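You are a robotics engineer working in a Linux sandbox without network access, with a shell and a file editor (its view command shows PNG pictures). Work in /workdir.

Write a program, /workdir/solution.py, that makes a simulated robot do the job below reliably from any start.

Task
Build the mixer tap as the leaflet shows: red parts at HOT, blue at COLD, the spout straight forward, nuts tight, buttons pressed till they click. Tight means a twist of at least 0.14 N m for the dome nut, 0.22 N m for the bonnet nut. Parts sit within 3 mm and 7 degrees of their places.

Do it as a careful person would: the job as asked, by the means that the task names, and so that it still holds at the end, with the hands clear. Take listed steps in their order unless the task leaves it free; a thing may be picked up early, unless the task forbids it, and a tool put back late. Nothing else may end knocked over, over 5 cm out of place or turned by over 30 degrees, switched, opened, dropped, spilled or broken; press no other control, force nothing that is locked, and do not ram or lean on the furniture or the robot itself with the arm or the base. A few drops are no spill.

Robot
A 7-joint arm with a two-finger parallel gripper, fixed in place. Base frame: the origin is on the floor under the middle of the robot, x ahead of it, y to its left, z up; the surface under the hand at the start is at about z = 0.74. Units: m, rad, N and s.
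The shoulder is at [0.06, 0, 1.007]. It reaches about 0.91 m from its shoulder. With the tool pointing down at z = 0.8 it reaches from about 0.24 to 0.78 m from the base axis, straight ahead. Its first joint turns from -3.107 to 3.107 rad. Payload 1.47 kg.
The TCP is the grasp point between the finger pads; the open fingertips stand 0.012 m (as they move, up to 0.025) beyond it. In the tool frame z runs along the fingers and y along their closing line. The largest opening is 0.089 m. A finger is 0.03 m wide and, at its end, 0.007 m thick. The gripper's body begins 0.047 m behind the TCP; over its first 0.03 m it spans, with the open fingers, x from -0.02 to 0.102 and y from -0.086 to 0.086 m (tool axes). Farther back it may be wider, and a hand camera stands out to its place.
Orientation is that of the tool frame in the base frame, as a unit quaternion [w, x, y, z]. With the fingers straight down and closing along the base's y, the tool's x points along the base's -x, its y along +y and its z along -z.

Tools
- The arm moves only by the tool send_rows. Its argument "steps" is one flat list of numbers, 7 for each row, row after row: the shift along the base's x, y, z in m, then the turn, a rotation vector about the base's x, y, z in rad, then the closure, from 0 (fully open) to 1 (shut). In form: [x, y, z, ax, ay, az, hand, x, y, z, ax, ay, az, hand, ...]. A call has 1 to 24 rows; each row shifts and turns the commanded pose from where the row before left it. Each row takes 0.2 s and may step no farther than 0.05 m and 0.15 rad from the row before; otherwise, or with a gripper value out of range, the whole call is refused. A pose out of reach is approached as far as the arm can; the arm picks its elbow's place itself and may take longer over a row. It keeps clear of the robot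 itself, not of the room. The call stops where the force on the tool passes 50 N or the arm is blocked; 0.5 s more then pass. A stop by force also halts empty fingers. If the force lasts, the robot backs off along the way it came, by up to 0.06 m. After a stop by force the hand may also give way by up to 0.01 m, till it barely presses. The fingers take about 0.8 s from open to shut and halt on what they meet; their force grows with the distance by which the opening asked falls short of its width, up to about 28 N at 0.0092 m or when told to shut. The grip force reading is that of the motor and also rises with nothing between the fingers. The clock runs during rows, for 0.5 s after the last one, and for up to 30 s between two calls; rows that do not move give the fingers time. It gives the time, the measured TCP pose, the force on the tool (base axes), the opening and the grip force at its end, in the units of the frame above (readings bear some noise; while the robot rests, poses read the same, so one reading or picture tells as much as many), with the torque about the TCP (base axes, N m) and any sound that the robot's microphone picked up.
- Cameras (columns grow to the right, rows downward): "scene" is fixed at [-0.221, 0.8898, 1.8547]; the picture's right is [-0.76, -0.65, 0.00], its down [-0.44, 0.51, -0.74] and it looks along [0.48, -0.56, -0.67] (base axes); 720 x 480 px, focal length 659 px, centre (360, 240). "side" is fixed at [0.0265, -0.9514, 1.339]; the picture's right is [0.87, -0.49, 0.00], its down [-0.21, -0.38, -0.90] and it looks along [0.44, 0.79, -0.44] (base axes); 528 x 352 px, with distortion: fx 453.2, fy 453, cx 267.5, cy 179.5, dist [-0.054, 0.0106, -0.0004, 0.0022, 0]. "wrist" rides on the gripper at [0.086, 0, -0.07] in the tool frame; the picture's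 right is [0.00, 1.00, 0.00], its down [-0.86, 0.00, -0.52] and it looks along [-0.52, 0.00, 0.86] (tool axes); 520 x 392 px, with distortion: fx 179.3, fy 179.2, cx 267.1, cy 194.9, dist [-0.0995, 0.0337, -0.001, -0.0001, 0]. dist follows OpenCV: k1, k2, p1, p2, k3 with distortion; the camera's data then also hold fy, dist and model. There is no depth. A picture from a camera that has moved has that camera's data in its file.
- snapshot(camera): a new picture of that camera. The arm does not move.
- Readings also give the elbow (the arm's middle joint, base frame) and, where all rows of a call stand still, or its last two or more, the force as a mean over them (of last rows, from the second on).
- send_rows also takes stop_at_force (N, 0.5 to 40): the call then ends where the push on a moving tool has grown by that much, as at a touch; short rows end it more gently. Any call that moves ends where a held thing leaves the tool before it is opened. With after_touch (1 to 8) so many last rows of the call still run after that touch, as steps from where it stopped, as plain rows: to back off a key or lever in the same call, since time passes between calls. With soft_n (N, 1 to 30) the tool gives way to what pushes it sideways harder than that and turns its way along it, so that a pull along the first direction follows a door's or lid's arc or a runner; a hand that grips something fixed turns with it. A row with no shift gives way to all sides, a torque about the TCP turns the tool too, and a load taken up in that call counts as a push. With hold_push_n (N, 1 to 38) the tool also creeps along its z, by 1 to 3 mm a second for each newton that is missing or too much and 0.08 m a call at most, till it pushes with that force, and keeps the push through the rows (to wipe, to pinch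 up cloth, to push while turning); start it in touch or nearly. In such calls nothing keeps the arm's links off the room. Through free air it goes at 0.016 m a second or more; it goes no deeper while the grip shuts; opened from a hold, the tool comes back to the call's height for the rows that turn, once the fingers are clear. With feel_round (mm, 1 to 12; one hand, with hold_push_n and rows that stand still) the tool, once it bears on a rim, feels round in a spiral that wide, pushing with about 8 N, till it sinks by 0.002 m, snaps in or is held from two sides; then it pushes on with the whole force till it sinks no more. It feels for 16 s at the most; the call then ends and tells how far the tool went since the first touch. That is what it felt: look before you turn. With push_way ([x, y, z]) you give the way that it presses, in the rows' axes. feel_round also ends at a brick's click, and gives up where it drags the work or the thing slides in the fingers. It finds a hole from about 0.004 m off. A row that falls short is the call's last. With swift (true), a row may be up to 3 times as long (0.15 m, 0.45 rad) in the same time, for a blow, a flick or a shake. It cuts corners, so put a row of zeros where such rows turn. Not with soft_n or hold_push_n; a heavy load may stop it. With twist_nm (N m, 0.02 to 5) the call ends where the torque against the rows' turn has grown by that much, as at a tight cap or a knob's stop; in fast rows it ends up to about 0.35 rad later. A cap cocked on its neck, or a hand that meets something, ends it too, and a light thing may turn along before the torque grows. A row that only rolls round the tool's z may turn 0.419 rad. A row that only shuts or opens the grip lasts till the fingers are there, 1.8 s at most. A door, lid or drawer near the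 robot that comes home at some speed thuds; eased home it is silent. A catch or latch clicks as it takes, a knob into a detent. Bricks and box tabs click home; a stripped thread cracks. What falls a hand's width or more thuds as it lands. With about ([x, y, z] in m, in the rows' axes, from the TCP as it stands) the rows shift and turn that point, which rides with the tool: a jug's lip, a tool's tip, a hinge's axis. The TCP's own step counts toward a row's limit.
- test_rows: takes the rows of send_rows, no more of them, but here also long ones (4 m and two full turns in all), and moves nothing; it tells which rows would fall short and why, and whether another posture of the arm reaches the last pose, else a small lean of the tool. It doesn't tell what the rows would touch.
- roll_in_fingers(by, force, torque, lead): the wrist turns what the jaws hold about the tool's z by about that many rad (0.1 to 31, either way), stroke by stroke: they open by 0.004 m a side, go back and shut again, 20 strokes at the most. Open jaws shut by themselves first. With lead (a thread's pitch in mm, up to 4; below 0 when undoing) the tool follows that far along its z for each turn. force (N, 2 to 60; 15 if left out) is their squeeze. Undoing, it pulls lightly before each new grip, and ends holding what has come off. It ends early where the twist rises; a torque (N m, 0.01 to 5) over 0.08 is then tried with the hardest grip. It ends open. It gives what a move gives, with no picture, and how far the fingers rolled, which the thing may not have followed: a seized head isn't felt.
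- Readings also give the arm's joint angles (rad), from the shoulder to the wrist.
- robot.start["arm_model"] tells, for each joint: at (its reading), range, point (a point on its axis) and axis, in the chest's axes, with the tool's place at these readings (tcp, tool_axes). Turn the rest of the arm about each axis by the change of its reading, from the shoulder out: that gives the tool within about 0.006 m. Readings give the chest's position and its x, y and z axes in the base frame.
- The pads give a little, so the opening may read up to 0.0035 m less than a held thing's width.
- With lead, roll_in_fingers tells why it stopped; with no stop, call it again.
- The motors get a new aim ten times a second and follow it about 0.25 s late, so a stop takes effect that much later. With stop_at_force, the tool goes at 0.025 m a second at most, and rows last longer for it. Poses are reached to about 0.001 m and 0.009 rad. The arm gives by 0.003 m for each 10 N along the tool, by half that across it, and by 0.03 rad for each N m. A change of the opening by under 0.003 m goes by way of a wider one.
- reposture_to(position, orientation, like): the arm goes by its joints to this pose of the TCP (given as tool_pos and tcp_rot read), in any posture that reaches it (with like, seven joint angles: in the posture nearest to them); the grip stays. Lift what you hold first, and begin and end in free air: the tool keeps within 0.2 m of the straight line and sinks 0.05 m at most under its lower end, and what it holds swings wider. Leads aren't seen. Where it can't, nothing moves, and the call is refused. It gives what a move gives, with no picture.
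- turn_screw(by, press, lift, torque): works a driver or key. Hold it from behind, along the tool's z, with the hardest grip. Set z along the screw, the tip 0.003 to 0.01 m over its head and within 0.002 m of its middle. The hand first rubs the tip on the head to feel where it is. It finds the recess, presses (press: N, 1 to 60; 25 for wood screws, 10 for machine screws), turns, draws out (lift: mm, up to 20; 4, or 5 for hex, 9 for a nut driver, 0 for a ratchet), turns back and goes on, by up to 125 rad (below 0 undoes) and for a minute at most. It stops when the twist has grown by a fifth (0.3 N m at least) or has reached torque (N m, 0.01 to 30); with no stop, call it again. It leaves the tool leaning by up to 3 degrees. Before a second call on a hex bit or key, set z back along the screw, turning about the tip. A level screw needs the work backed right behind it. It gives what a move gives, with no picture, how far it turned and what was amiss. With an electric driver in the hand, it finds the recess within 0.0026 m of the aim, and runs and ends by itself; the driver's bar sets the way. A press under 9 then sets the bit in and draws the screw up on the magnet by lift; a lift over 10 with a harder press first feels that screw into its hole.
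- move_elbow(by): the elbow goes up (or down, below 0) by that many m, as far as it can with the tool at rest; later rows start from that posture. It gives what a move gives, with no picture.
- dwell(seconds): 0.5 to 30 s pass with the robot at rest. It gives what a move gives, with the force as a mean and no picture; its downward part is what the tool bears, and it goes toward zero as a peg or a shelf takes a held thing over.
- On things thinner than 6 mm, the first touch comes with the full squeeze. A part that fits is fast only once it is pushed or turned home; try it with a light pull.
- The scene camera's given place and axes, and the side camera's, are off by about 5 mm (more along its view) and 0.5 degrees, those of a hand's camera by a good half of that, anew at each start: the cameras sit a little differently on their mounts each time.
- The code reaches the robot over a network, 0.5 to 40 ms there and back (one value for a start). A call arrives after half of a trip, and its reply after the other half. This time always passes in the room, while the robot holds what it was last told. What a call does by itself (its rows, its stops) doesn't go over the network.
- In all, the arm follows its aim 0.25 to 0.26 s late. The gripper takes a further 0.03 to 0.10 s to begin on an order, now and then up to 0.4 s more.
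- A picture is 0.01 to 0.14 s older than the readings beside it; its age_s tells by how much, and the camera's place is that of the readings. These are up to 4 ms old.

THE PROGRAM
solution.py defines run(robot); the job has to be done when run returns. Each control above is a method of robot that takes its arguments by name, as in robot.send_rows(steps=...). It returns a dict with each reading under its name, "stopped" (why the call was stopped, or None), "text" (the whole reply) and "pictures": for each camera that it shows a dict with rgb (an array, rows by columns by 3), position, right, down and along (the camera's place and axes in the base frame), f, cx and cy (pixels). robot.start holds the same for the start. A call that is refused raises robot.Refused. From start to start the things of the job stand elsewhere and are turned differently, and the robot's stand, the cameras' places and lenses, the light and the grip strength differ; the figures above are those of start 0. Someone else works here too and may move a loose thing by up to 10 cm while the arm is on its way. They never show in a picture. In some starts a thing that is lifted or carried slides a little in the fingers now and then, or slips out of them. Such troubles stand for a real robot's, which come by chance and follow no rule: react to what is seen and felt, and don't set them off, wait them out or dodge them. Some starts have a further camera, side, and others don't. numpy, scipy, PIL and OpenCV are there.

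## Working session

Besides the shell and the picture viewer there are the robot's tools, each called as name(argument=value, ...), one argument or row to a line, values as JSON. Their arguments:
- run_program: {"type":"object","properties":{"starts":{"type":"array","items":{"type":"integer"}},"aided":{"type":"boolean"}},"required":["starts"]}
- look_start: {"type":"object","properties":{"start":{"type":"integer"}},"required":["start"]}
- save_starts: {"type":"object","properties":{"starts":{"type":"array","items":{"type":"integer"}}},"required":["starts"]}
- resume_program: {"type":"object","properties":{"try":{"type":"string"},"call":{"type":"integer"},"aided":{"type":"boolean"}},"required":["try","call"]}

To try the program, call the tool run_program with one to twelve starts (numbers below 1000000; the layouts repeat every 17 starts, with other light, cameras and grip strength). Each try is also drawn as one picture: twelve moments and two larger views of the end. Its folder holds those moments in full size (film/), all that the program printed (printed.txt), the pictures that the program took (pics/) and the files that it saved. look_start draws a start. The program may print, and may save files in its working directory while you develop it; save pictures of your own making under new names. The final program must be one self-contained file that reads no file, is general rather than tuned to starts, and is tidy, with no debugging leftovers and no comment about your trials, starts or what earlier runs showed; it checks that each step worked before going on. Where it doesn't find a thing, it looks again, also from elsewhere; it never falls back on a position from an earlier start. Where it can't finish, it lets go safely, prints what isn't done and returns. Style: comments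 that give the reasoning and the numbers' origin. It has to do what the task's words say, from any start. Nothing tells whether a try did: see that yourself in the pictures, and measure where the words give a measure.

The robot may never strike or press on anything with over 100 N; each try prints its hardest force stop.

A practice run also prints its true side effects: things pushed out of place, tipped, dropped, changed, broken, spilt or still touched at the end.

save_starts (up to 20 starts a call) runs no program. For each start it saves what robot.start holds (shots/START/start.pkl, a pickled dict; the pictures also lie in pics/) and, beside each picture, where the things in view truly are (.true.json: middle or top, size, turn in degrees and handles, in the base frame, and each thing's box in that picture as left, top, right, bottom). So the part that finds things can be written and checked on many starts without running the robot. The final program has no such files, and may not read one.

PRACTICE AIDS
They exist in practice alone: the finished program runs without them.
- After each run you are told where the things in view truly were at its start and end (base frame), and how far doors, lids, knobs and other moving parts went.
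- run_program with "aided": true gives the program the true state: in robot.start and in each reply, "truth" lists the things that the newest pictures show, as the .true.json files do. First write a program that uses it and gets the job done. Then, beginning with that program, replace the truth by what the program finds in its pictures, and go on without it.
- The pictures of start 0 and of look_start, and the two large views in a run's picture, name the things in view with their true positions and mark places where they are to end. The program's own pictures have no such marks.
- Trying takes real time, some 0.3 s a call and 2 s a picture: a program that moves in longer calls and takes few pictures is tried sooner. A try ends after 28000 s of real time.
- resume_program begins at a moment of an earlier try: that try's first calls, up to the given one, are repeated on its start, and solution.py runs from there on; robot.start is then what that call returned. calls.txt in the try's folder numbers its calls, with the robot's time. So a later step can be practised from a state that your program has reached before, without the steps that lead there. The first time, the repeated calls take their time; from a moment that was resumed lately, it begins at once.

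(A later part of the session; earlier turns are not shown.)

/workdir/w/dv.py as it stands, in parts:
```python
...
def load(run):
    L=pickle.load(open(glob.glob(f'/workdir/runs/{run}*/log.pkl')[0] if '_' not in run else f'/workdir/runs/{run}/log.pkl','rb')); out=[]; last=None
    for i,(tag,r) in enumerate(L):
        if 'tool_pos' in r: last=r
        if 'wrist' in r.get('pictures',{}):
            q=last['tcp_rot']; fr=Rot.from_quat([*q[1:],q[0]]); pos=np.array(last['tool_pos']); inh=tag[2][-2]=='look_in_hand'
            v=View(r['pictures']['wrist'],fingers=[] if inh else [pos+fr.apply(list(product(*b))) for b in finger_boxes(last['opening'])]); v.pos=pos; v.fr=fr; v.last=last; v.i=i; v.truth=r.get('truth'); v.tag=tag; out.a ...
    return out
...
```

```bash
cd /workdir/w && cat src/d_see.py; cat stub.py dev_tail.py mk.sh ex1.py t3.py t4.py t5.py dv.py tp.py
```

```text
# ---------------------------------------------------------------------------------------------
# Finding the parts
# ---------------------------------------------------------------------------------------------

# Mean and spread of log(red / green), log(blue / green) and log(green), each less the table's own
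# nearby, which takes out the light and the camera's cast. Measured on the things themselves.
COLOURS = {
    "table": ((0.0, 0.0, -0.1), (0.035, 0.035, 0.22)),
    "black": ((0.11, 0.10, -0.5), (0.06, 0.06, 0.6)),
    "white": ((0.13, 0.10, 0.55), (0.06, 0.07, 0.35)),
    "chrome": ((0.14, 0.09, 0.3), (0.06, 0.07, 0.5)),
    "brass": ((0.32, -0.7, 0.0), (0.13, 0.35, 0.8)),
    "wood": ((0.37, -0.33, 0.0), (0.08, 0.2, 0.6)),
    "red": ((1.1, -0.05, -0.7), (0.3, 0.13, 0.6)),
    "blue": ((-0.43, 0.55, -0.2), (0.22, 0.17, 0.6)),
}
CELL = 0.002
CHART_LEVEL = TABLE + 0.015   # half way up most parts, so that the views agree on where they are


class Chart:
    """A picture redrawn as the table from above, as votes for each colour.

    A vote is positive where the colour shows, negative where bare table does, and nil where the
    table is hidden. Near and steep parts of the view count most, as they have the most pixels.
    """

    def __init__(self, view, tap):
        self.tap, self.eye = tap, view.eye
        points = grid(tap.point(np.mean(TABLE_U), 0, CHART_LEVEL), tap.yaw,
                      (np.ptp(TABLE_U) / 2 + 0.2, TABLE_V + 0.2), CELL)
        self.corner = tap.local(points[0, 0])[:2]
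        pixels = view.project(points)
        density = (view.eye[2] - TABLE) * 0.31 ** 2 / np.linalg.norm(points - view.eye, axis=2) ** 3
        table = np.array([tap.point(u, v, TABLE) for u in TABLE_U for v in (-TABLE_V, TABLE_V)])
        on_table = cv2.erode(self.fill(np.zeros(density.shape, np.uint8), table, 1), np.ones((13, 13)))
        self.weight = np.float32(np.minimum(density, 1.5) * (density > 0.12) * view.shows(points) * on_table)

        red, green, blue = cv2.split(np.log(cv2.GaussianBlur(view.sample(view.rgb, pixels), (0, 0), 0.6) + 4))
        tones = np.dstack([red - green, blue - green, green])
        bare = np.float32((self.weight > 0) & (tones[..., 0] < -0.02) & (tones[..., 1] < 0))
        for _ in range(3):   # the table's own tone nearby, ever more strictly from bare table alone
            sums = np.dstack([tones * bare[..., None], bare])
            local = cv2.blur(sums, (61, 61)) + 0.05 * np.float32(cv2.mean(sums)) / (bare.mean() + 1e-6)
            relative = tones - local[..., :3] / (local[..., 3:] + 1e-6)
            bare = self.likeness(relative, "table") * (self.weight > 0)
        self.votes = {"any": 1 - 2 * bare, "mirror": 0.5 - 0.7 * bare,   # chrome sides mirror the table
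                      "hole": np.tanh(1 - 5 * relative[..., 2])}
        for colour in COLOURS.keys() - {"table"}:
            self.votes[colour] = (1.3 * self.likeness(relative, colour) - 0.3) * (1 - bare) - bare

    @staticmethod
    def likeness(tones, colour):
        """From 1 at the colour's mean, by a half at two spreads from it, to 0."""
        mean, spread = np.float32(COLOURS[colour])
        return 1 / (1 + (np.square((tones - mean) / spread).sum(-1) / 4) ** 2)

    def shadow(self, points):
        """Where the points show in the chart, as column and row."""
        drop = np.maximum(self.eye[2] - points[..., 2:], 0.02)
        seen = self.eye + (points - self.eye) * (self.eye[2] - CHART_LEVEL) / drop
        return ((self.tap.local(seen)[..., :2] - self.corner) / CELL)[..., ::-1]

    def fill(self, image, points, value, origin=0):
        hull = cv2.convexHull(np.int32(np.round(16 * (self.shadow(points) - origin))))
        return cv2.fillConvexPoly(image, hull, value, cv2.LINE_8, 4)

    def cover(self, clouds, margin):
        """Takes the votes away from where known things show."""
        hidden = np.zeros(self.weight.shape, np.uint8)
        for points in clouds:
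            self.fill(hidden, points, 1)
        self.weight[cv2.dilate(hidden, np.ones((2 * margin + 1,) * 2)) > 0] = 0

    def match(self, pieces, reach):
        """Votes for these pieces, and the most there could be, for shifts of up to `reach` cells."""
        result = np.zeros((2, 2 * reach + 1, 2 * reach + 1), np.float32)
        shadow = self.shadow(np.vstack([points for _, points in pieces]))
        low = np.maximum(np.floor(shadow.min(0)), reach).astype(int)
        high = np.minimum(np.ceil(shadow.max(0)) + 1, np.array(self.weight.shape[::-1]) - reach).astype(int)
        window = np.s_[low[1] - reach:high[1] + reach, low[0] - reach:high[0] + reach]
        if (high <= low).any() or not self.weight[window].any():
            return result
        colours = list(dict.fromkeys(colour for colour, _ in pieces))
        labels = np.zeros((high - low)[::-1], np.uint8)
        for colour, points in pieces:
            self.fill(labels, points, 1 + colours.index(colour), low)
        for label, colour in enumerate(colours, 1):
            result[0] += cv2.matchTemplate(self.votes[colour][window] * self.weight[window],
                                           np.float32(labels == label), cv2.TM_CCORR)
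        result[1] = cv2.matchTemplate(self.weight[window], np.float32(labels > 0), cv2.TM_CCORR)
        return result


def match(part, charts, reach):
    """Shifts the part by up to `reach` to where it has most votes.

    Returns those votes, their share of the most there could be, and the shifted part.
    """
    cells, pieces = round(reach / CELL), part.pieces()
    votes, most = sum(chart.match(pieces, cells) for chart in charts)
    best = np.unravel_index(votes.argmax(), votes.shape)
    shift = about_z(charts[0].tap.yaw).apply([*(np.array(best) - cells) * CELL, 0])
    return votes[best], votes[best] / (most[best] + 1e-6), part.moved(shift, Rot.identity())


def find_leaflet(charts, tap):
    """Its sheet is matched anywhere behind the tap. Returns None if it isn't there."""
    found = (0, 0, standing(LEAFLET, tap.point(0.17, 0, TABLE), tap.yaw))
    for turns, reach in ((np.arange(-20, 21, 4), 0.12), (np.arange(-3, 4), 0.016)):
        found = max((match(standing(LEAFLET, found[2].foot, found[2].yaw + turn), charts, reach)
                     for turn in np.radians(turns)), key=lambda result: result[0])
    say('leaflet', found[1], tap.local(found[2].foot), np.degrees(found[2].yaw - tap.yaw))  #D
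    return found[2] if found[1] > 0.6 else None


@lru_cache(None)
def poses(kind):
    """The ways a thing can rest on the table, with its first piece over the origin."""
    def turns(span, step):
        return np.radians(np.arange(0, span, step))

    yaws = {SPOUT: turns(360, 5), HANDLE: turns(120, 10), BLOCK: turns(180, 5)}.get(kind, [0.0])
    found = [standing(kind, TABLE * UP, yaw) for yaw in yaws]
    if kind is SPOUT:
        found += [laid(kind, np.zeros(3), yaw, spin) for yaw in yaws for spin in (-SPOUT_SPIN, SPOUT_SPIN)]
    elif kind is not BLOCK:   # which end of a short part is which only a close look tells
        yaws = turns(360, 10) if kind in CARTRIDGES else turns(180, 15)
        found += [laid(kind, np.zeros(3), yaw) for yaw in yaws]
    return [part.moved(-at_height(part.middles()[0], 0), Rot.identity()) for part in found]


def find_things(charts, wanted):
    """Explains what stands out from the table by the wanted kinds.

    Returns the things found, and the places of whatever else stands out.
    """
    tap, corner = charts[0].tap, charts[0].corner

    def standing_out(colour):
        votes = sum(chart.weight * np.maximum(chart.votes[colour], 0) for chart in charts)
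        return votes / (sum(chart.weight for chart in charts) + 0.05)

    def peaks(least):
        blurred = cv2.GaussianBlur(standing_out("any"), (0, 0), 3.5)
        cells = np.argwhere((blurred > least) & (blurred == cv2.dilate(blurred, np.ones((11, 11)))))
        return [tap.point(*(corner + cell * CELL), 0) for cell in cells]

    def cells(points):
        return tuple(np.int32((tap.local(points)[..., :2] - corner) / CELL).T)

    def explain(spot):
        """For each kind, its votes and best pose there. Parts mostly stand, so that wins a tie."""
        best = {kind: (0, None) for kind in wanted}
        for kind in best:
            for pose in poses(kind) if shown[kind.colour][cells(spot)] > 0.15 else ():
                if shown["any"][cells(spot + pose.middles())].min() > 0.25:
                    votes, share, part = match(pose.moved(spot, Rot.identity()), charts, 0.014)
                    votes *= 1 if part.upright else 0.9
                    if share > 0.15 and votes > best[kind][0]:   # true matches have 0.3 or more
                        best[kind] = (votes, part)
        return *max(best.values(), key=lambda result: result[0]), best, spot

    # The best explanation goes first and takes its votes along, so that none is counted twice.
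    shown = {colour: cv2.dilate(standing_out(colour), np.ones((9, 9))) for colour in charts[0].votes}
    queue, things = [explain(spot) for spot in peaks(0.22)], []
    while queue:
        queue.sort(key=lambda entry: entry[0])
        votes, part, best, spot = queue.pop()
        if votes < 15:   # a button seen just once, from afar, has more
            break
        if match(part, charts, 0)[0] < 0.85 * votes:
            queue.append(explain(spot))
            continue
        things.append((best, spot))
        for chart in charts:
            chart.cover([points for _, points in part.pieces()], 2)
    # Ring and dome nut look much alike from afar; that there is just one of each settles it.
    votes = np.reshape([[best[kind][0] for kind in wanted] for best, _ in things], (-1, len(wanted)))
    named = {i: things[i][0][wanted[j]][1] for i, j in zip(*linear_sum_assignment(-np.log1p(votes)))
             if votes[i, j] > 0}
    for i, part in named.items(): part.score = (things[i][0][part.kind][0], match(part, charts, 0)[1]); part.second = max((v / part.score[0], k.name[:4]) for k, (v, _) in [*things[i][0].items(), (LEAFLET, (0, 0))] if k is not part.kind)  #D
    return list(named.values()), [spot for i, (_, spot) in enumerate(things) if i not in named] + peaks(0.5)


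def outline_of(part, eye):
    """Where the part should show edges from there: its silhouette and the rims that face the eye.

    Returns points and the outline's direction at each, in the part's own axes.
    """
    eye = part.frame.inv().apply(eye - part.foot)
    sight = Rot.align_vectors([UP], [part.kind.pieces[0][1].mean(0) - eye])[0]

    def flat(points):
        seen = sight.apply(points - eye)
        return seen[:, :2] / seen[:, 2:] * np.linalg.norm(eye)

    def dotted(loop):
        loop = np.vstack([loop, loop[:1]])
        length = np.cumsum([0, *np.linalg.norm(np.diff(loop, axis=0), axis=1)])
        marks = np.arange(0, length[-1], 0.0012)
        here, ahead = (np.column_stack([np.interp(marks + by, length, x) for x in loop.T]) for by in (0, 1e-4))
        return np.hstack([here, (ahead - here) / 1e-4])

    def inside(points, loop):
        corners = flat(loop)
        sides = np.roll(corners, -1, 0) - corners
        normals = sides[:, ::-1] * [1, -1] / (np.linalg.norm(sides, axis=1, keepdims=True) + 1e-12)
        return (flat(points) @ normals.T - (corners * normals).sum(1) < 1e-4).all(1)

    loops = [points[cv2.convexHull(np.float32(1000 * flat(points)), returnPoints=False)[:, 0]]
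             for colour, points in part.kind.pieces if colour != "hole"]
    found = []
    for i, loop in enumerate(loops):
        dots = dotted(loop)
        # Step just outside the piece: where another one goes on from there, no edge shows.
        outside = dots[:, :3] + 0.02 * (dots[:, :3] - loop.mean(0))
        found.append(dots[~np.any([inside(outside, other) & (j != i) for j, other in enumerate(loops)], 0)])
    rims = part.kind.top_rims if eye[2] > part.kind.height + 0.02 else part.kind.foot_rims if eye[2] < -0.02 else ()
    return np.hsplit(np.vstack(found + [dotted(rim) for rim in rims]), 2)


def fit_part(part, view, axes, pivot, spans, spreads):
    """Fits a part to the picture's edges by two shifts and a turn about `pivot`, along and about
    the three `axes`. They are searched for within `spans`, and likelier within `spreads`.

    Returns the part and the share of its outline that lies on edges.
    """
    points, ways = outline_of(part, view.eye)
    points, ways = part.point(points) - pivot, part.frame.apply(ways)
    in_sight = view.shows(points + pivot)
    if in_sight.mean() < 0.4:
        return part, 0.0
    points, ways = points[in_sight], ways[in_sight]

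    def outline(numbers, _=None):
        turn = Rot.from_rotvec(numbers[2] * axes[2])
        return pivot + turn.apply(points) + numbers[:2] @ axes[:2], turn.apply(ways)

    steps = 0.0006, 0.0006, 0.001 / np.linalg.norm(points, axis=1).max()   # under a pixel each
    a, b, turns = (np.arange(-(span // step), span // step + 1) * step for span, step in zip(spans, steps))
    shifts, trials = np.array(list(product(a, b))), []
    for turn in turns:
        turned, turned_ways = outline(np.array([0, 0, turn]))
        numbers = np.column_stack([shifts, np.full(len(shifts), turn)])
        merit = (view.support(turned + (shifts @ axes[:2])[:, None], turned_ways)
                 - 0.02 * np.log1p(np.square(numbers / spreads)).sum(1))
        trials.append((merit.max(), numbers[merit.argmax()]))
    numbers, share = fit_outline([view], outline, max(trials, key=lambda trial: trial[0])[1], (1.5, 1.2),
                                 1 / np.array(spreads))
    turn = Rot.from_rotvec(numbers[2] * axes[2])
    return part.moved(pivot - turn.apply(pivot) + numbers[:2] @ axes[:2], turn), share


def fit_on_table(part, view):
    """From a place that is right to a few mm."""
    turn = 0.07 if part.kind is SPOUT else 0.2 if part.lying or part.kind is HANDLE else 0
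    return fit_part(part, view, np.eye(3), part.middles().mean(0), (0.005, 0.005, turn),
                    (0.005, 0.005, turn + 1e-4))


def fit_in_hand(part, view, point, frame):
    """Between the pads a part can slide two ways and swing about their closing line."""
    return fit_part(part, view, frame.apply(np.eye(3)[[0, 2, 1]]), point, (0.012, 0.02, 0.15),
                    (0.001, 0.001, 0.015))


def from_truth(t, view):
    n=t['name']; c=np.array(t['centre']); y=np.radians(t['yaw']); z=t['foot_top_z'][0]
    if 'leaf' in n or 'block' in n or z>.8 or z<.7: return None
    if t['tilt']>10 and not('valv' in n and abs(c[0]-.475)+abs(c[1]-.228)<.004): say('TILTED',t); return None
    if 'spout' in n: return standing(SPOUT,at_height(c+.0712*heading(y+np.pi/2),.74),y-np.pi/2)
    if 'handle' in n: return standing(HANDLE,at_height(c-.0056*heading(y),.74),y)
    k={'bear':RING,'dome':DOME,'valv':CARTRIDGES,'bonn':BONNET,'bell':BELL,'inde':BUTTONS}[n[:4]]
    if isinstance(k,list):
        rgb=view.sample(view.rgb,view.project(at_height(c,.755)+np.random.default_rng(0).uniform(-.012,.012,(20,20,3)))).reshape(-1,3)+10
        red=((rgb[:,0]>1.7*rgb[:,1])).sum(); blue=((rgb[:,2]>1.3*rgb[:,0])&(rgb[:,2]>1.1*rgb[:,1])).sum()
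        if max(red,blue)<8: return None
        k=k[0] if red>blue else k[1]
    if t['tilt']>45: return laid(k,c,np.radians(112))
    return standing(k,at_height(c,.74))
def survey(self, views=()):
    if len(self.fixed)==len(tap_solids(self.tap)):
        self.fixed.append(leaflet_solid(self.tap.point(.17,0,0),self.tap.yaw))
    self.loose=[]; leaf=None
    for u,v in [(-.13,.36),(-.13,.12),(-.13,-.12),(-.13,-.36),(.15,-.42),(.12,-.24),(.08,0),(.12,.24),(.15,.42)][::1 if self.tap.local(self.arm.aim)[1]>0 else -1]:
        view=self.look_down_at(self.tap.point(u,v,TABLE))
        if view is None: say('no view',u,v); continue
        for t in self.robot.truth:
            if 'block' in t['name']: self.others=[solid(t['centre'],np.radians(t['yaw']),(.06,.025),.762)]
            if 'leaf' in t['name']: leaf=t
            p=from_truth(t,view)
            if p and all(level_gap(p.foot,q.foot)>.005 for q in self.loose): self.loose.append(p)
    if leaf:
        y=np.radians(leaf['yaw']+90); f=np.array(leaf['centre'])-.101*heading(y); self.fixed[-1]=leaflet_solid(f,y); say('leaf',self.tap.local(f),np.degrees(y-self.tap.yaw),leaf['size'])
    say('survey',len(self.loose),[str(p.kind) for p in self.loose if p.kind.colour])
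def look_closely(self, part):
    view=self.look()
    P=[p for p in (from_truth(t,view) for t in self.robot.truth) if p and p.kind==part.kind]
    p=min(P,key=lambda p:level_gap(p.foot,part.foot),default=None)
    if p is None or level_gap(p.foot,part.foot)>.12: raise Trouble('not seen '+str(part.kind))
    if level_gap(p.foot,part.foot)>.004: say('MOVED',part.kind,p.foot-part.foot)
    return p
def look_in_hand(self):
    self.look(); a=self.arm; h=self.held.in_tool().moved(a.position,a.frame)
    c=h.point([.0712 if h.kind is SPOUT else 0,0,.0235 if h.kind is SPOUT else h.kind.height/2])
    T=[t for t in self.robot.truth if h.kind.name.split()[-1 if h.kind.name[0] in 'csh' or 'butt' in h.kind.name else 0] in t['name'] and 'block' not in t['name']]
    t=min(T,key=lambda t:np.linalg.norm(c-t['centre']),default=None)
    if t: say('inhand',h.kind,(a.frame.inv().apply(t['centre']-c)*1e3).round(1),'tilt',t['tilt'],'open',a.opening)
Job.survey=survey; Job.look_closely=look_closely; Job.look_in_hand=look_in_hand


# ---- development only ----
import pickle, time, traceback
np.set_printoptions(suppress=True, linewidth=200, precision=4, legacy='1.25')
LOG = []
def say(*a):
    print('[%d]' % len(LOG), *a, file=open('dbg.txt', 'a'))
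class Proxy:
    def __init__(s, r): s.r = r; s.start = r.start; s.Refused = r.Refused; s.truth = r.start.get('truth'); s.last = r.start
    def __getattr__(s, name):
        def call(**k):
            r = getattr(s.r, name)(**k)
            who = [f.name for f in traceback.extract_stack()[-4:-1]]
            LOG.append(((name, {a: b for a, b in k.items() if a != 'steps'}, who), r))
            if 'pictures' in r and r['pictures']: s.truth = r.get('truth')
            if 'tool_pos' in r: s.last = r
            t = r['text']
            if 'heard' in t or 'out of reach' in t or (r.get('stopped') and not k.keys() & {'stop_at_force', 'twist_nm'}):
                say('  NOTE', who, [l for l in t.split('\n') if l.startswith(('heard', 'stopped', 'time', 'opening')) or 'reach' in l])
            return r
        return call
def tell(self):
    self.look()
    for t in self.robot.truth or []:
        l = self.tap.local(t['centre'])
        if abs(l[0]) < .1 and abs(l[1]) < .12 and l[2] > .8 and ('spout' in t['name'] or level_gap(t['centre'], self.arm.aim) < .03 or abs(l[1]) < .02 and self.arm.aim[2] < .94):
            say('   true', t['name'][:6], (l * 1e3).round(0)[:2], t['foot_top_z'][0], 'yaw', round((t['yaw'] - np.degrees(self.tap.yaw) + 180) % 360 - 180, 1), 'tilt', t['tilt'])
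Job.tell = tell
_run = run
def run(robot):
    t0 = time.time(); p = Proxy(robot)
    try: _run(p)
    except Exception: say(traceback.format_exc()); raise
    finally:
        say('END time', p.last['time'], 'wall', time.time() - t0); pickle.dump(LOG, open('log.pkl', 'wb'))
#!/bin/bash
cd /workdir/w
case $1 in
 stub) cat src/*.py stub.py dev_tail.py > ../solution.py;;
 dev) cat src/*.py dev_tail.py > ../solution.py;;
 final) cat src/*.py | grep -v '#D$' > ../solution.py;;
esac
python3 -m py_compile ../solution.py && wc -l ../solution.py

def run(robot):
    arm=Arm(robot); out=[]
    arm.follow(arm.path(np.array([.5,0,1.0]),tool_frame(0)))
    def rec(tag): out.append((tag,arm.position-arm.aim,(arm.frame*arm.aim_frame.inv()).as_rotvec(),arm.reading['time']))
    rec('0')
    for tag,d,n,opt,still in [('zero',0,1,{},0),('0.3',.0003,1,{},0),('3',.003,1,{},0),('30',.03,1,{},0),('30sf',.03,1,{'stop_at_force':6},0),('30x6',.03,6,{},0),('30still',.03,1,{},3)]:
        for i in range(14):
            arm.send([[0,0,d*(-1)**i/n,0,0,0]]*n+[[0]*6]*still,**opt); rec(tag)
    for i in range(14):
        arm.shift(arm.aim*0+np.array([.5,0,1.0])-arm.position); out.append(('servo',arm.position-[.5,0,1.0],np.zeros(3),arm.reading['time']))
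    pickle.dump(out,open('noise.pkl','wb'))
    def st(t): say(t,arm.reading['joint angles'],arm.reading['elbow'],arm.position,arm.reading['time'],arm.reading['stopped'])
    for k in range(3):
        for p,f in (((.33,-.15,.95),2.0),((.33,.1,.95),-2.2),((.3,.3,.9),.8),((.55,0,.92),-1.5)):
            try: arm.follow(arm.path(np.array(p),tool_frame(f,.2*(k==1))))
            except Trouble as e: say(e)
            st('mv')
        arm.reading=robot.move_elbow(by=.3); st('elbow'); say(arm.reading['text'][-200:])
        arm.shift(.01*UP); st('after'); say(arm.position-arm.aim)
from tp import *
import time
ALL=[RING,SPOUT,DOME,*CARTRIDGES,BONNET,BONNET,BELL,BELL,HANDLE,HANDLE,*BUTTONS,BLOCK]
def tap_clouds(tap):
    cl=[cuboid((-45,45),(-135,135),(0,39)),cuboid((-12,12),(-158,158),(0,7)),cuboid((-26,26),(-102,102),(39,52)),cuboid((-19,19),(-95,95),(52,77))]+[lathe((r,70),(r,z))+[0,v,0] for v,r,z in ((-.076,18,93),(0,11,132),(.076,18,93))]
    return [tap.point(0,0,.74)+about_z(tap.yaw).apply(c) for c in cl]
for r in (sys.argv[1:] or RUNS):
    V,tap=loadm(r); t0=time.time(); V=V[:4]+[v for v in V[4:13] if v.tag[2][-2]=='look_down_at']
    C=[Chart(v,tap) for v in V]
    for c in C: c.cover(tap_clouds(tap),2)
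    t1=time.time(); leaf=find_leaflet(C,tap); t2=time.time()
    for c in C: c.cover([leaf.point(np.vstack([LEAFLET.pieces[0][1],cuboid([193],(-210,210),[0])]))],3)
    F,rest=find_things(C,ALL)
    T=[]
    for v in V:
        for t in v.truth:
            p=part_of(t,v)
            if p and all(level_gap(p.foot,q.foot)>.005 for q in T): T.append(p)
    print(r,len(F),len(T),'t',np.diff([t0,t1,t2,time.time()]).round(1),'rest',[tap.local(x)[:2].round(3) for x in rest])
    out=[]
    for p in F+[leaf]:
        q=min(T,key=lambda q:level_gap(p.foot,q.foot)); d=level_gap(p.foot,q.foot); per={HANDLE:120,SPOUT:360,BLOCK:180,LEAFLET:360}.get(p.kind)
        dy=(np.degrees(p.yaw-q.yaw)+per/2)%per-per/2 if per else 0
        out.append('%s%s%s %.0f%s %s'%(p.kind.name[:4]+p.kind.name[-2:],'' if q.kind is p.kind else '!!'+q.kind.name,'' if p.upright else ' LYING',d*1e3,'/%.0f'%dy if per else '','(%.0f %.2f%s)'%(p.score[0],*p.second) if hasattr(p,'score') else ''))
        if not(q.kind is not p.kind or d>.0045 or hasattr(p,'score') and (p.second[0]>.85)) or p.kind is LEAFLET: out.pop()
    print('   ',' | '.join(out))
from hs import *
import time
rng=np.random.default_rng(0); R=defaultdict(list); bad=[]; t0=time.time()
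for d in H:
    v=hv(d); p=standing(KN[d['kind']],d['foot'],d['yaw']); tap=Tap(*d['tap'])
    g=Part(p.kind,p.foot+[*rng.normal(0,.003,2),0],about_z(rng.normal(0,.06 if p.kind is HANDLE else .02*(p.kind is SPOUT)))*p.frame)
    _,sh,m=match(g,[Chart(v,tap)],.014)
    f,share=fit_on_table(m,v)
    b=about_z(-face_of(v.fr)); e=b.apply(f.foot-p.foot)*1e3; e0=b.apply(m.foot-p.foot)*1e3
    R[short(d['kind'])].append([e0[0],e0[1],sh,e[0],e[1],np.degrees(wrap(f.yaw-p.yaw)),share])
    if np.hypot(*e[:2])>1.6: bad.append(crop(v,p.point([0,0,.015]),36,3,f.point(outline_of(f,v.eye)[0])[::2]))
for n,x in R.items():
    x=np.array(x); print(n,len(x),'mean',x.mean(0).round(2),'sd',x.std(0).round(2),'max',abs(x).max(0).round(1),'min',x[:,[2,6]].min(0).round(2))
print(time.time()-t0,len(bad))
if bad: cv2.imwrite('/tmp/a.png',mont(bad[:21],7))
from hs import *
import time
rng=np.random.default_rng(0); R=defaultdict(list); bad=[]; t0=time.time()
for d in I:
    v=hv(d); n,tr=nominal(d)
    if len(sys.argv)>1: n=n.moved(v.fr.apply([rng.normal(0,.002),0,-abs(rng.normal(0,.005))]),Rot.identity())
    f,share=fit_in_hand(n,v,v.pos+v.fr.apply([0,0,.02]),v.fr)
    b=v.fr.inv(); e=b.apply(f.foot-tr)*1e3; e0=b.apply(n.foot-tr)*1e3; tilt=np.degrees(np.arccos(min(f.axis[2],1)))
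    R[short(d['kind'])].append([*e,tilt-d['t']['tilt'],share])
    if abs(e[0])>1.5 or abs(e[2])>2.2 or (np.linalg.norm(e0)>2 and len(sys.argv)==1):
        print(d['run'],d['i'],d['kind'],'nom',e0.round(1),'fit',e.round(1),round(tilt,1),d['t']['tilt'],round(share,2)); bad.append(crop(v,f.point([0,0,f.kind.height/2]),54,2,f.point(outline_of(f,v.eye)[0])[::2]))
for n,x in R.items():
    x=np.array(x); print(n,len(x),'mean',x.mean(0).round(2),'sd',x.std(0).round(2),'max',abs(x).max(0).round(1),'min',x[:,4].min(0).round(2))
print(time.time()-t0,len(bad))
if bad: cv2.imwrite('/tmp/b.png',mont(bad[:28],7))
import sys,pickle,glob,json,numpy as np,cv2
np.set_printoptions(suppress=True,linewidth=200,precision=4)
import types
S=types.ModuleType('S'); sys.modules['S']=S
exec(compile(''.join(open(f).read() for f in sorted(glob.glob('/workdir/w/src/*.py'))),'/workdir/w/all.py','exec'),S.__dict__)
open('/workdir/w/all.py','w').write(''.join(open(f).read() for f in sorted(glob.glob('/workdir/w/src/*.py'))))
globals().update({k:v for k,v in S.__dict__.items() if not k.startswith('__')})
from mont import mont
S.say=say=print
def load(run):
    L=pickle.load(open(glob.glob(f'/workdir/runs/{run}*/log.pkl')[0] if '_' not in run else f'/workdir/runs/{run}/log.pkl','rb')); out=[]; last=None
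    for i,(tag,r) in enumerate(L):
        if 'tool_pos' in r: last=r
        if 'wrist' in r.get('pictures',{}):
            q=last['tcp_rot']; fr=Rot.from_quat([*q[1:],q[0]]); pos=np.array(last['tool_pos']); inh=tag[2][-2]=='look_in_hand'
            v=View(r['pictures']['wrist'],fingers=[] if inh else [pos+fr.apply(list(product(*b))) for b in finger_boxes(last['opening'])]); v.pos=pos; v.fr=fr; v.last=last; v.i=i; v.truth=r.get('truth'); v.tag=tag; out.append(v)
    return out
def crop(v,P,half,scale,pts=None,col=(255,0,255)):
    u,w=v.project(P); M=np.array([[scale,0,(half-u)*scale],[0,scale,(half-w)*scale]])
    im=cv2.warpAffine(np.ascontiguousarray(v.picture['rgb'][...,::-1]),M,(int(2*half*scale),)*2,flags=cv2.INTER_CUBIC)
    if pts is not None:
        for a,b in (v.project(pts)-[u,w]+half)*scale:
            if abs(a)<1e4 and abs(b)<1e4: cv2.circle(im,(int(a*16),int(b*16)),12,col,-1,cv2.LINE_AA,4)
    return im
def loadm(run):
    import os
    f=f'/tmp/cache_{run}.pkl'; V=load(run)
    if os.path.exists(f): mid,yaw,mount=pickle.load(open(f,'rb'))
    else:
        tap,mount,_=fit_tap(V[:4],max((spot_board(v) for v in V[1:4]),key=lambda s:s[0])[1]); mid,yaw=tap.middle,tap.yaw
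        pickle.dump((mid,yaw,mount),open(f,'wb'))
    for v in V: v.remount(mount)
    return V,Tap(mid,yaw)
def maskview(v):
    P=grid(at_height(v.eye,.74),0,(.9,.9),.002).reshape(-1,3); px=np.int32(v.project(P[v.shows(P)])); m=np.zeros(v.rgb.shape[:2],np.uint8); m[px[:,1],px[:,0]]=1; m=cv2.morphologyEx(m,cv2.MORPH_CLOSE,np.ones((5,5))); im=v.picture['rgb'][...,::-1].copy(); im[m==0,2]=160; return im
RUNS=sorted(d.split('/')[-2] for d in glob.glob('/workdir/runs/01[56]_*/log.pkl'))
# truth -> Part (offline)
from dv import *
def part_of(t,view):
    n=t['name']; c=np.array(t['centre']); y=np.radians(t['yaw']); z=t['foot_top_z'][0]
    if z>.745 or z<.7 or 'body' in n or 'board' in n: return None
    if 'leaf' in n: y+=np.pi/2; return standing(LEAFLET,at_height(c-.101*heading(y),.74),y)
    if 'block' in n: return standing(BLOCK,at_height(c,.74),y+(0 if t['size'][0]>t['size'][1] else np.pi/2))
    if t['tilt']>10: return None
    if 'spout' in n: return standing(SPOUT,at_height(c+.0712*heading(y+np.pi/2),.74),y-np.pi/2)
    if 'handle' in n: return standing(HANDLE,at_height(c-.0056*heading(y),.74),y)
    k={'bear':RING,'dome':DOME,'valv':CARTRIDGES,'bonn':BONNET,'bell':BELL,'inde':BUTTONS}.get(n[:4])
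    if isinstance(k,list):
        rgb=view.sample(view.rgb,view.project(at_height(c,.755)+np.random.default_rng(0).uniform(-.012,.012,(20,20,3)))).reshape(-1,3)+10
        red=((rgb[:,0]>1.7*rgb[:,1])).sum(); blue=((rgb[:,2]>1.3*rgb[:,0])&(rgb[:,2]>1.1*rgb[:,1])).sum()
        if max(red,blue)<8: return None
        k=k[0] if red>blue else k[1]
    return standing(k,at_height(c,.74)) if k else None
```

```bash
cd /workdir/runs && python3 -c "
import pickle,numpy as np
np.set_printoptions(suppress=True,linewidth=200,precision=2)
for s in (25,13,20):
    o=pickle.load(open(f'017_start{s}/noise.pkl','rb'))
    print('start',s)
    for tag in ['zero','0.3','3','30','30sf','30x6','30still','servo']:
        e=np.array([x[1] for x in o if x[0]==tag])*1e3; r=np.array([x[2] for x in o if x[0]==tag])*1e3; t=np.diff([x[3] for x in o if x[0]==tag])
        print(tag.ljust(8),'mean',e.mean(0),'sd',e.std(0),'dsd',np.diff(e,axis=0).std(0),'max',abs(e).max(0),'rot',r.std(0),'dt %.2f'%t.mean())
"; cat 017_start25/dbg.txt | cut -c1-260
```

```text
start 25
zero     mean [-1.6  1.   0.1] sd [0. 0. 0.] dsd [0. 0. 0.] max [1.6 1.  0.1] rot [0. 0. 0.] dt 0.72
0.3      mean [-0.27  0.08  1.07] sd [0.3  0.32 0.58] dsd [0.34 0.37 0.52] max [0.7 0.6 1.8] rot [0. 0. 0.] dt 0.72
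3        mean [-0.   -0.24  1.34] sd [0.41 0.4  0.4 ] dsd [0.53 0.59 0.59] max [0.9 0.7 2. ] rot [0.  0.  0.7] dt 0.71
30       mean [0.4  0.01 1.84] sd [1.49 0.84 1.31] dsd [1.43 1.03 1.63] max [2.7 2.1 4.4] rot [0.   0.9  0.82] dt 0.72
30sf     mean [-0.74  0.34  1.71] sd [1.2  1.51 1.24] dsd [1.27 1.3  1.04] max [3.  3.5 4. ] rot [0.   0.9  0.99] dt 1.71
30x6     mean [-0.08 -0.16  1.26] sd [0.55 0.67 0.63] dsd [0.76 0.89 0.94] max [1.1 1.2 2.4] rot [0.   0.52 0.82] dt 1.72
30still  mean [-0.02  0.39  0.16] sd [1.4  1.28 1.03] dsd [1.29 1.34 0.85] max [3.4 2.2 1.8] rot [0. 0. 0.] dt 1.32
servo    mean [ 0.15 -0.13  0.24] sd [0.4  0.45 0.4 ] dsd [0.54 0.62 0.71] max [1.1 1.  1.1] rot [0. 0. 0.] dt 0.72
start 13
zero     mean [-0.93 -0.3  -0.69] sd [0.05 0.   0.03] dsd [0.06 0.   0.04] max [1.  0.3 0.7] rot [0. 0. 0.] dt 0.72
0.3      mean [-0.26 -0.3   0.1 ] sd [0.51 0.41 0.36] dsd [0.48 0.65 0.48] max [1.1 1.3 0.9] rot [0. 0. 0.] dt 0.73
3        mean [-0.04 -0.67 -0.41] sd [0.42 0.67 0.36] dsd [0.61 0.6  0.49] max [1.1 1.5 0.9] rot [0.   0.52 0.  ] dt 0.73
30       mean [-1.   -1.11  0.04] sd [1.13 0.75 0.84] dsd [1.32 0.77 1.09] max [2.8 2.4 1.9] rot [0.   0.52 0.52] dt 0.75
30sf     mean [-2.23 -0.31 -1.05] sd [2.07 1.01 1.79] dsd [1.52 1.33 1.31] max [6.1 2.2 5. ] rot [0.   0.82 0.7 ] dt 1.73
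30x6     mean [-0.08 -0.18  0.06] sd [0.64 0.63 0.55] dsd [1.04 0.92 0.97] max [1.5 1.  1.1] rot [0.   0.82 0.  ] dt 1.73
30still  mean [ 1.34 -1.06  1.38] sd [0.84 0.92 0.74] dsd [0.73 1.11 0.78] max [2.5 2.5 2.5] rot [0. 0. 0.] dt 1.33
servo    mean [-0.16  0.1  -0.06] sd [0.45 0.82 0.56] dsd [0.62 1.33 0.94] max [0.7 2.  1.1] rot [0. 0. 0.] dt 0.73
start 20
zero     mean [ 0.81 -0.3  -0.2 ] sd [0.03 0.   0.  ] dsd [0.03 0.   0.  ] max [0.9 0.3 0.2] rot [0. 0. 0.] dt 0.71
0.3      mean [ 0.16 -0.14  0.26] sd [0.55 0.23 0.65] dsd [0.33 0.33 0.34] max [0.8 0.6 1.3] rot [0. 0. 0.] dt 0.70
3        mean [ 0.49 -0.89  0.04] sd [0.35 0.51 0.36] dsd [0.48 0.76 0.49] max [1.1 1.7 0.8] rot [0. 0. 0.] dt 0.71
30       mean [ 0.17 -0.59  0.07] sd [0.6 0.6 0.9] dsd [0.73 0.87 1.19] max [1.6 1.9 2. ] rot [1.76 1.72 1.41] dt 0.70
30sf     mean [-0.26  0.24 -0.74] sd [1.21 0.92 0.75] dsd [0.69 0.61 0.76] max [2.2 1.5 2.1] rot [0.52 0.82 0.  ] dt 1.71
30x6     mean [ 0.31 -0.26 -0.12] sd [0.32 0.55 0.37] dsd [0.46 0.68 0.64] max [0.8 1.2 0.8] rot [0.   0.52 0.52] dt 1.70
30still  mean [-0.66 -0.37  0.11] sd [0.68 1.35 0.63] dsd [0.79 1.03 0.62] max [1.9 2.7 1.3] rot [0. 0. 0.] dt 1.31
servo    mean [0.07 0.   0.06] sd [0.4  0.58 0.57] dsd [0.7  1.01 1.01] max [0.7 1.1 1.4] rot [0. 0. 0.] dt 0.70
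[114] mv [0.394, -0.78, -0.766, 2.56, -0.541, 1.25, -2.014] [-0.0899, -0.1027, 1.2407] [ 0.3299 -0.1503  0.9502] 125.1 None
[116] mv [-0.211, -0.717, 0.496, 2.628, 0.34, 1.194, 2.244] [-0.0864, 0.0585, 1.2597] [0.3297 0.101  0.9516] 132.1 None
[117] mv [0.454, -0.216, 0.435, 2.457, 0.115, 0.887, 0.003] [0.0337, 0.0126, 1.3044] [0.2995 0.2989 0.8989] 137.0 None
[118] mv [-0.042, 0.124, 0.042, 2.039, -0.003, 0.976, 1.506] [0.1482, -0.0021, 1.2927] [ 0.5527 -0.0013  0.9184] 140.9 None
[119]   NOTE ['<module>', 'run', 'run'] ['time: 141.8', 'opening: 0.0889', 'out of reach, approached as far as the arm can: row 1']
[119] elbow [-0.042, 0.12, 0.042, 2.04, -0.007, 0.976, 1.506] [0.1504, -0.0023, 1.293] [ 0.5524 -0.001   0.9187] 141.8 None
[119] 6, 1.506]
elbow: [0.1504, -0.0023, 1.293]
out of reach, approached as far as the arm can: row 1
chest position: [0.0001, 0.0001, 1.0069]
chest axes: [[1.0, 0.0, 0.0], [0.0, 1.0, 0.0], [0.0, 0.0, 1.0]]
[120] after [-0.04, 0.105, 0.042, 2.028, -0.005, 1.004, 1.506] [0.1455, -0.0008, 1.2927] [ 0.5517 -0.      0.9297] 142.5 None
[120] [ 0.0017 -0.     -0.0003]
[122] mv [0.11, -0.492, -0.616, 2.449, -0.157, 1.26, -2.367] [-0.0394, -0.0422, 1.283] [ 0.3311 -0.1509  0.9517] 148.7 None
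[124] mv [-0.731, -0.883, 0.944, 2.475, 0.513, 1.442, 2.044] [-0.0661, 0.1684, 1.2185] [0.33   0.0998 0.9515] 155.7 None
[125] mv [0.201, -0.417, 0.717, 2.623, 0.398, 0.677, -0.192] [-0.0283, 0.0191, 1.2927] [0.3003 0.3002 0.8997] 160.6 None
[126] mv [-0.757, 0.175, 0.874, 2.04, -0.384, 1.03, 1.82] [0.1495, -0.0281, 1.2897] [ 0.5497 -0.0005  0.9216] 164.5 None
[127]   NOTE ['<module>', 'run', 'run'] ['time: 165.3', 'opening: 0.0889', 'out of reach, approached as far as the arm can: row 1']
[127] elbow [-0.756, 0.175, 0.873, 2.04, -0.386, 1.03, 1.82] [0.1495, -0.0281, 1.2897] [ 0.5497 -0.001   0.9215] 165.3 None
[127] 3, 1.82]
elbow: [0.1495, -0.0281, 1.2897]
out of reach, approached as far as the arm can: row 1
chest position: [0.0001, 0.0001, 1.0069]
chest axes: [[1.0, 0.0, 0.0], [0.0, 1.0, 0.0], [0.0, 0.0, 1.0]]
[128] after [-0.761, 0.155, 0.876, 2.028, -0.363, 1.051, 1.801] [0.1445, -0.023, 1.2912] [ 0.549  -0.0008  0.9312] 166.1 None
[128] [-0.001  -0.0008  0.0012]
[130] mv [-0.501, -0.55, -0.003, 2.587, 0.0, 1.108, -2.501] [-0.0358, 0.0536, 1.2831] [ 0.3293 -0.1484  0.9526] 172.3 None
[132] mv [-0.628, -0.963, 0.796, 2.601, 0.639, 1.372, 1.96] [-0.0935, 0.16, 1.2047] [0.3282 0.1012 0.9529] 179.3 None
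[133] mv [-0.003, -0.295, 0.876, 2.435, 0.281, 0.922, -0.122] [0.0066, 0.0396, 1.2964] [0.3006 0.3023 0.9013] 184.2 None
[134] mv [-0.579, 0.134, 0.595, 2.035, -0.087, 0.998, 1.562] [0.1449, -0.0231, 1.2904] [ 0.55   -0.0021  0.9239] 188.3 None
[135]   NOTE ['<module>', 'run', 'run'] ['time: 189.1', 'opening: 0.0889', 'out of reach, approached as far as the arm can: row 1']
[135] elbow [-0.578, 0.133, 0.595, 2.035, -0.087, 0.998, 1.562] [0.1449, -0.0231, 1.2904] [ 0.5499 -0.0018  0.924 ] 189.1 None
[135] , 1.562]
elbow: [0.1449, -0.0231, 1.2904]
out of reach, approached as far as the arm can: row 1
chest position: [0.0001, 0.0001, 1.0069]
chest axes: [[1.0, 0.0, 0.0], [0.0, 1.0, 0.0], [0.0, 0.0, 1.0]]
[136] after [-0.579, 0.117, 0.595, 2.023, -0.075, 1.023, 1.555] [0.1423, -0.0208, 1.2965] [ 0.5494 -0.0012  0.9336] 189.8 None
[136] [-0.0006 -0.0012  0.0036]
[136] END time 189.8 wall 200.68503069877625
```

```bash
cd /workdir/runs && python3 -c "
import pickle,numpy as np,glob
np.set_printoptions(suppress=True,linewidth=220,precision=1)
for s in (20,21,24,28,0):
    L=pickle.load(open(f'016_start{s}/log.pkl','rb'))
    o=[];last=9
    for i,(tag,r) in enumerate(L):
        if 'joint angles' in r:
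            j=r['joint angles']
            if abs(j[2]-last)>.45: o.append('%d:%s j1 %.1f j2 %.1f j3 %.1f'%(i,[w for w in tag[2]][0][:6],j[0],j[1],j[2])); last=j[2]
    print(s,len(L),' | '.join(o[:26]))
"; python3 -c "
import pickle,numpy as np
s=pickle.load(open('/workdir/shots/0/start.pkl','rb')); print(s['arm_model'])"
```

```text
20 25 0:find_t j1 1.4 j2 -0.6 j3 -1.0 | 4:find_t j1 1.4 j2 0.7 j3 -1.5 | 10:travel j1 2.7 j2 0.9 j3 -2.3 | 24:travel j1 3.1 j2 -1.2 j3 -1.6
21 379 0:find_t j1 -0.5 j2 0.0 j3 -0.2 | 6:find_t j1 -1.0 j2 0.5 j3 0.5 | 22:travel j1 -1.0 j2 0.2 j3 1.0 | 38:take j1 -1.1 j2 0.4 j3 0.5 | 46:travel j1 -1.0 j2 0.9 j3 1.0 | 72:travel j1 -1.4 j2 0.7 j3 0.4 | 82:travel j1 -1.4 j2 0.5 j3 0.9 | 102:screw_ j1 -0.8 j2 0.5 j3 0.3 | 104:screw_ j1 -1.4 j2 0.8 j3 1.2 | 107:screw_ j1 -0.8 j2 0.5 j3 0.3 | 109:screw_ j1 -1.4 j2 0.8 j3 1.2 | 112:screw_ j1 -0.8 j2 0.5 j3 0.3 | 114:screw_ j1 -1.4 j2 0.8 j3 1.2 | 117:screw_ j1 -0.8 j2 0.5 j3 0.2 | 119:screw_ j1 -1.4 j2 0.8 j3 1.2 | 122:screw_ j1 -0.8 j2 0.5 j3 0.2 | 124:screw_ j1 -1.4 j2 0.8 j3 1.2 | 127:screw_ j1 -0.8 j2 0.5 j3 0.2 | 129:screw_ j1 -1.4 j2 0.8 j3 1.2 | 132:screw_ j1 -0.8 j2 0.5 j3 0.2 | 134:screw_ j1 -1.4 j2 0.8 j3 1.1 | 159:travel j1 -2.7 j2 -0.6 j3 2.0 | 179:travel j1 -1.2 j2 -1.5 j3 0.8 | 183:travel j1 -2.6 j2 -0.9 j3 1.4 | 185:travel j1 -1.5 j2 0.8 j3 0.8 | 193:travel j1 -1.4 j2 0.4 j3 1.4
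24 25 0:find_t j1 1.1 j2 -0.4 j3 -0.6 | 6:find_t j1 1.4 j2 0.4 j3 -1.2 | 8:travel j1 1.6 j2 0.1 j3 -0.7 | 16:travel j1 1.9 j2 -0.8 j3 -1.9
28 367 0:find_t j1 0.9 j2 -0.1 j3 -0.2 | 6:find_t j1 1.3 j2 0.4 j3 -0.6 | 8:travel j1 1.6 j2 -0.1 j3 -0.2 | 14:travel j1 1.0 j2 -0.0 j3 -1.0 | 22:travel j1 1.5 j2 0.5 j3 -0.5 | 41:travel j1 1.7 j2 0.7 j3 -1.2 | 69:travel j1 1.3 j2 0.3 j3 -0.7 | 76:screw_ j1 1.7 j2 0.9 j3 -1.4 | 78:screw_ j1 1.2 j2 0.4 j3 -0.5 | 81:screw_ j1 1.7 j2 0.9 j3 -1.4 | 83:screw_ j1 1.2 j2 0.4 j3 -0.5 | 86:screw_ j1 1.7 j2 0.9 j3 -1.4 | 88:screw_ j1 1.2 j2 0.4 j3 -0.5 | 91:screw_ j1 1.7 j2 0.9 j3 -1.4 | 93:screw_ j1 1.2 j2 0.4 j3 -0.5 | 96:screw_ j1 1.7 j2 0.9 j3 -1.4 | 98:screw_ j1 1.2 j2 0.4 j3 -0.5 | 101:screw_ j1 1.7 j2 0.9 j3 -1.4 | 103:screw_ j1 1.2 j2 0.4 j3 -0.5 | 106:screw_ j1 1.7 j2 0.9 j3 -1.4 | 108:screw_ j1 1.2 j2 0.4 j3 -0.5 | 165:screw_ j1 1.8 j2 0.8 j3 -1.2 | 167:screw_ j1 1.1 j2 0.4 j3 -0.2 | 170:screw_ j1 1.8 j2 0.8 j3 -1.2 | 172:screw_ j1 1.1 j2 0.4 j3 -0.3 | 175:screw_ j1 1.8 j2 0.8 j3 -1.2
{'at': [-0.76445, -0.22113, 0.32446, 1.74201, 0.06999, 1.60954, 2.69653], 'range': [[-3.05433, 3.05433], [-2.02458, 2.05949], [-3.05433, 3.05433], [-0.05236, 3.15905], [-3.05433, 3.05433], [-1.65806, 3.10669], [-3.05433, 3.05433]], 'point': [[0.06, 0.0, 0.0], [0.06, 0.0, 0.0], [0.0136, 0.0445, 0.2859], [0.0602, 0.023, 0.2968], [0.3689, -0.1181, 0.3873], [0.3689, -0.1181, 0.3873], [0.4375, -0.1507, 0.2903]], 'axis': [[0.0, 0.0, 1.0], [0.6921, 0.7218, 0.0], [-0.1583, 0.1518, 0.9757], [0.4315, 0.8994, -0.0699], [0.9021, -0.4298, 0.0386], [0.4301, 0.9028, 0.0], [-0.0001, 0.0, -1.0]], 'slides': [False, False, False, False, False, False, False], 'tcp': [0.4375, -0.1507, 0.1405], 'tool_axes': [[-1.0, -0.0004, 0.0001], [-0.0004, 1.0, 0.0], [-0.0001, 0.0, -1.0]]}Traceback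 (most recent call last):
  File "<string>", line 5, in <module>
    L=pickle.load(open(f'016_start{s}/log.pkl','rb'))
                  ~~~~^^^^^^^^^^^^^^^^^^^^^^^^^^^^^^
FileNotFoundError: [Errno 2] No such file or directory: '016_start0/log.pkl'
```

```bash
cd /workdir/runs && python3 - <<'E'
import glob,re,collections
D=collections.defaultdict(list)
for f in sorted(glob.glob('01[56]_*/dbg.txt')):
    cur=None;n=0
    for l in open(f):
        if '== fit' in l or '== move' in l: 
            cur=[];n+=1
            if '== fit' in l: D[re.search(r'== fit (\w+)',l).group(1)].append(cur)
        if 'left the tool' in l and 'TROUBLE' in l: print(f,n,l[:150].strip())
        m=re.search(r'lower (\w+).*?\((.*?)\) ([\d.]+) above rest (-?[\d.]+)',l)
        if m: cur.append(float(m.group(4)))
for k,v in D.items(): print(k,' '.join('/'.join('%.0f'%x if abs(x)>3 else '%.1f'%x for x in c) for c in v if c))
E
```

```text
016_start27/dbg.txt 9 [281] TROUBLE a free move was stopped: stopped in row 8: the held thing left the tool; the commanded pose is now the measured one []
016_start28/dbg.txt 12 [280] TROUBLE a free move was stopped: stopped in row 8: the held thing left the tool; the commanded pose is now the measured one []
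016_start29/dbg.txt 5 [79] TROUBLE a free move was stopped: stopped in row 9: the held thing left the tool; the commanded pose is now the measured one ['heard: thud']
016_start32/dbg.txt 7 [160] TROUBLE a free move was stopped: stopped in row 11: the held thing left the tool; the commanded pose is now the measured one ['heard: thud']
bearing 41/-0.2 42/-0.2 -0.3 41/-0.2 41/6/0.0 -0.4 0.0 42/41/30/-0.2 43/44/43/42/43/0.0 -0.2 18/0.0 -0.3
spout -0.9 -0.8 -0.6 -1.2 30/-1.6 30/30/29 30/30/30 -1.0 -0.5 -0.6
dome -0.1 0.5 0.2 0.0 0.1 0.2 2.2/2.1/2.6/4/2.0 0.3 -1.0 0.1 0.2 0.1 0.3
red -0.2 0.0 0.1 0.0 -0.1 0.0 -0.1 5/3/-1.4 0.1 0.0 -1.3 -0.5 0.0 18/18/17 -0.0 0.2 0.1 1.2 0.1
blue 0.1 0.1 -0.1 0.1 -0.1 -0.0 0.1 0.1 0.1 -0.0 -0.1 0.1 0.4 0.2 -0.2 0.0
bonnet 0.0 4/0.4 -0.2 0.4 0.1 -0.0 0.1 0.4 0.1 0.1 2.4/2.4/2.4 -0.2 0.1 0.0 0.4 0.3 5/5/6/5/5/7/6/9/6/10/6/10/9/10 0.1 0.0 0.1 4/0.2 0.3 0.3
bell -0.3 -0.2 24/-0.4 -0.3 -0.2 0.0 -0.1 -0.2 24/-0.3 -0.0 1.0 29/0.1 -0.3 -0.2 0.1 -0.1 -0.5 -0.1 -0.1
handle 0.1 -0.0 26/26/0.2 -0.2 25/-0.1 -0.0 27/26/26/27/-0.3 -0.4 -0.1 -0.2 26/25/24 -0.1 25/-0.3 -0.3 0.0 28/28/28/28/28/28/28/27/28/27/28/28/28/26 -0.1 27/28/29/27/29/28/31/2.6/1.6 26/24/-0.3 -0.2 -0.2
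```

```bash
cd /workdir/runs && for s in 21 25 27 29 26; do echo $s; grep -E "true (dome|spout)|straighten|tightened dome" 016_start$s/dbg.txt | sed -n '1,12p' | cut -c1-110 | tail -8; done; grep -h "twists" 016_start2[157]/dbg.txt | cut -c1-220; grep -h -B1 -A3 "lower .* button" 016_start25/dbg.txt | cut -c1-220
```

```text
21
[144] tightened dome nut 38.25789015496895 True
[147]    true dome n [-0.  0.] 0.861 yaw -76.1 tilt 0
[149]    true dome n [-0.  0.] 0.861 yaw -76.1 tilt 0
[151] straighten 0.0161 [-1.0, 0.5, 0.5]
[154]    true dome n [-0.  0.] 0.861 yaw -76.1 tilt 0
25
[129] tightened dome nut 38.84486307944389 True
[132]    true dome n [-0.  0.] 0.861 yaw 45.0 tilt 0
[134]    true dome n [-0.  0.] 0.861 yaw 45.0 tilt 0
[136] straighten 0.0159 [-0.3, 0.4, 0.0]
[139]    true dome n [-0.  0.] 0.861 yaw 45.0 tilt 0
27
[116] tightened dome nut 38.801538810622766 True
[119]    true dome n [1. 0.] 0.861 yaw -19.3 tilt 0
[121]    true dome n [1. 0.] 0.861 yaw -19.3 tilt 0
[123] straighten 0.0161 [0.0, 0.1, 0.2]
[126]    true dome n [1. 0.] 0.861 yaw -19.3 tilt 0
29
[150] tightened dome nut 38.72960264807827 True
[153]    true dome n [-0.  0.] 0.861 yaw -42.2 tilt 0
[155]    true dome n [-0.  0.] 0.861 yaw -42.2 tilt 0
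[157] straighten 0.0161 [0.7, 0.5, 0.4]
[160]    true dome n [-0.  0.] 0.861 yaw -42.2 tilt 0
26
[418] tightened dome nut 38.84491923940933 True
[421]    true dome n [-0. -1.] 0.861 yaw -155.0 tilt 0
[423]    true dome n [-0. -1.] 0.861 yaw -155.0 tilt 0
[425] straighten 0.016 [0.5, -0.3, 0.0]
[428]    true dome n [-0. -1.] 0.861 yaw -155.0 tilt 0
[144] twists [0.26] [0.2, -0.9, -1.0] [0.04, 0.01, 0.26] []
[249] twists [0.57] [-1.2, -0.2, 0.5] [-0.03, -0.03, 0.57] []
[285] twists [0.52] [0.8, -1.0, 0.4] [-0.08, 0.33, 0.52] []
[129] twists [0.24, 0.28, 0.21, 0.37, 0.41] [-0.8, 0.5, -0.4] [0.04, 0.03, 0.41] []
[199] twists [0.4] [0.0, -0.7, 0.4] [-0.01, 0.01, 0.4] []
[237] twists [0.41] [0.0, -2.9, 0.1] [0.0, 0.03, 0.41] []
[116] twists [0.08, -0.03, 0.22, 0.25, 0.23, 0.29, 0.24, 0.21, 0.4, 0.39] [0.3, 0.4, 1.4] [0.01, 0.0, 0.39] []
[271] twists [0.57] [0.4, -0.5, 0.4] [-0.01, 0.01, 0.57] []
[333] twists [0.48] [0.1, -0.1, 0.5] [-0.03, 0.0, 0.48] []
[306]   NOTE ['lower_onto', 'shift', 'send'] ['time: 435.7', 'opening: 0.0179', 'heard: snap', "stopped in row 1: the force on the tool changed by as much as was asked; the commanded pose now lies on the row's line, as f
[306] lower red button (0, 0) 6 above rest 0.0 err [-0.4 -0.8] [-0.8, -0.2, 0.0] ['heard: snap']
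[307] released ['heard: snap']
[309]    true swing  [-71.  -1.] 0.822 yaw -90.0 tilt 2
[309]    true valve  [-0. 75.] 0.808 yaw 110.0 tilt 0
--
[328] inhand blue button [ 0.8 -0.4  0.3] tilt 0 open 0.017
[331] lower blue button (0, 0) 6 above rest 4.5 err [-0.4 -0.4] [-1.3, -0.3, -1.5] ['heard: snap']
[332]   NOTE ['lower_onto', 'shift', 'send'] ['time: 465.7', 'opening: 0.017', 'heard: snap', "stopped in row 1: the force on the tool changed by as much as was asked; the commanded pose now lies on the row's line, as fa
[332] lower blue button (0, 0) 9.0 above rest -0.1 err [-0.7 -0.6] [-3.0, -0.9, 1.0] ['heard: snap']
[333] released ['heard: snap', 'heard: snap']
[335]    true swing  [-71.  -1.] 0.822 yaw -90.0 tilt 2
[335]    true valve  [ -0. -76.] 0.808 yaw 162.0 tilt 0
```

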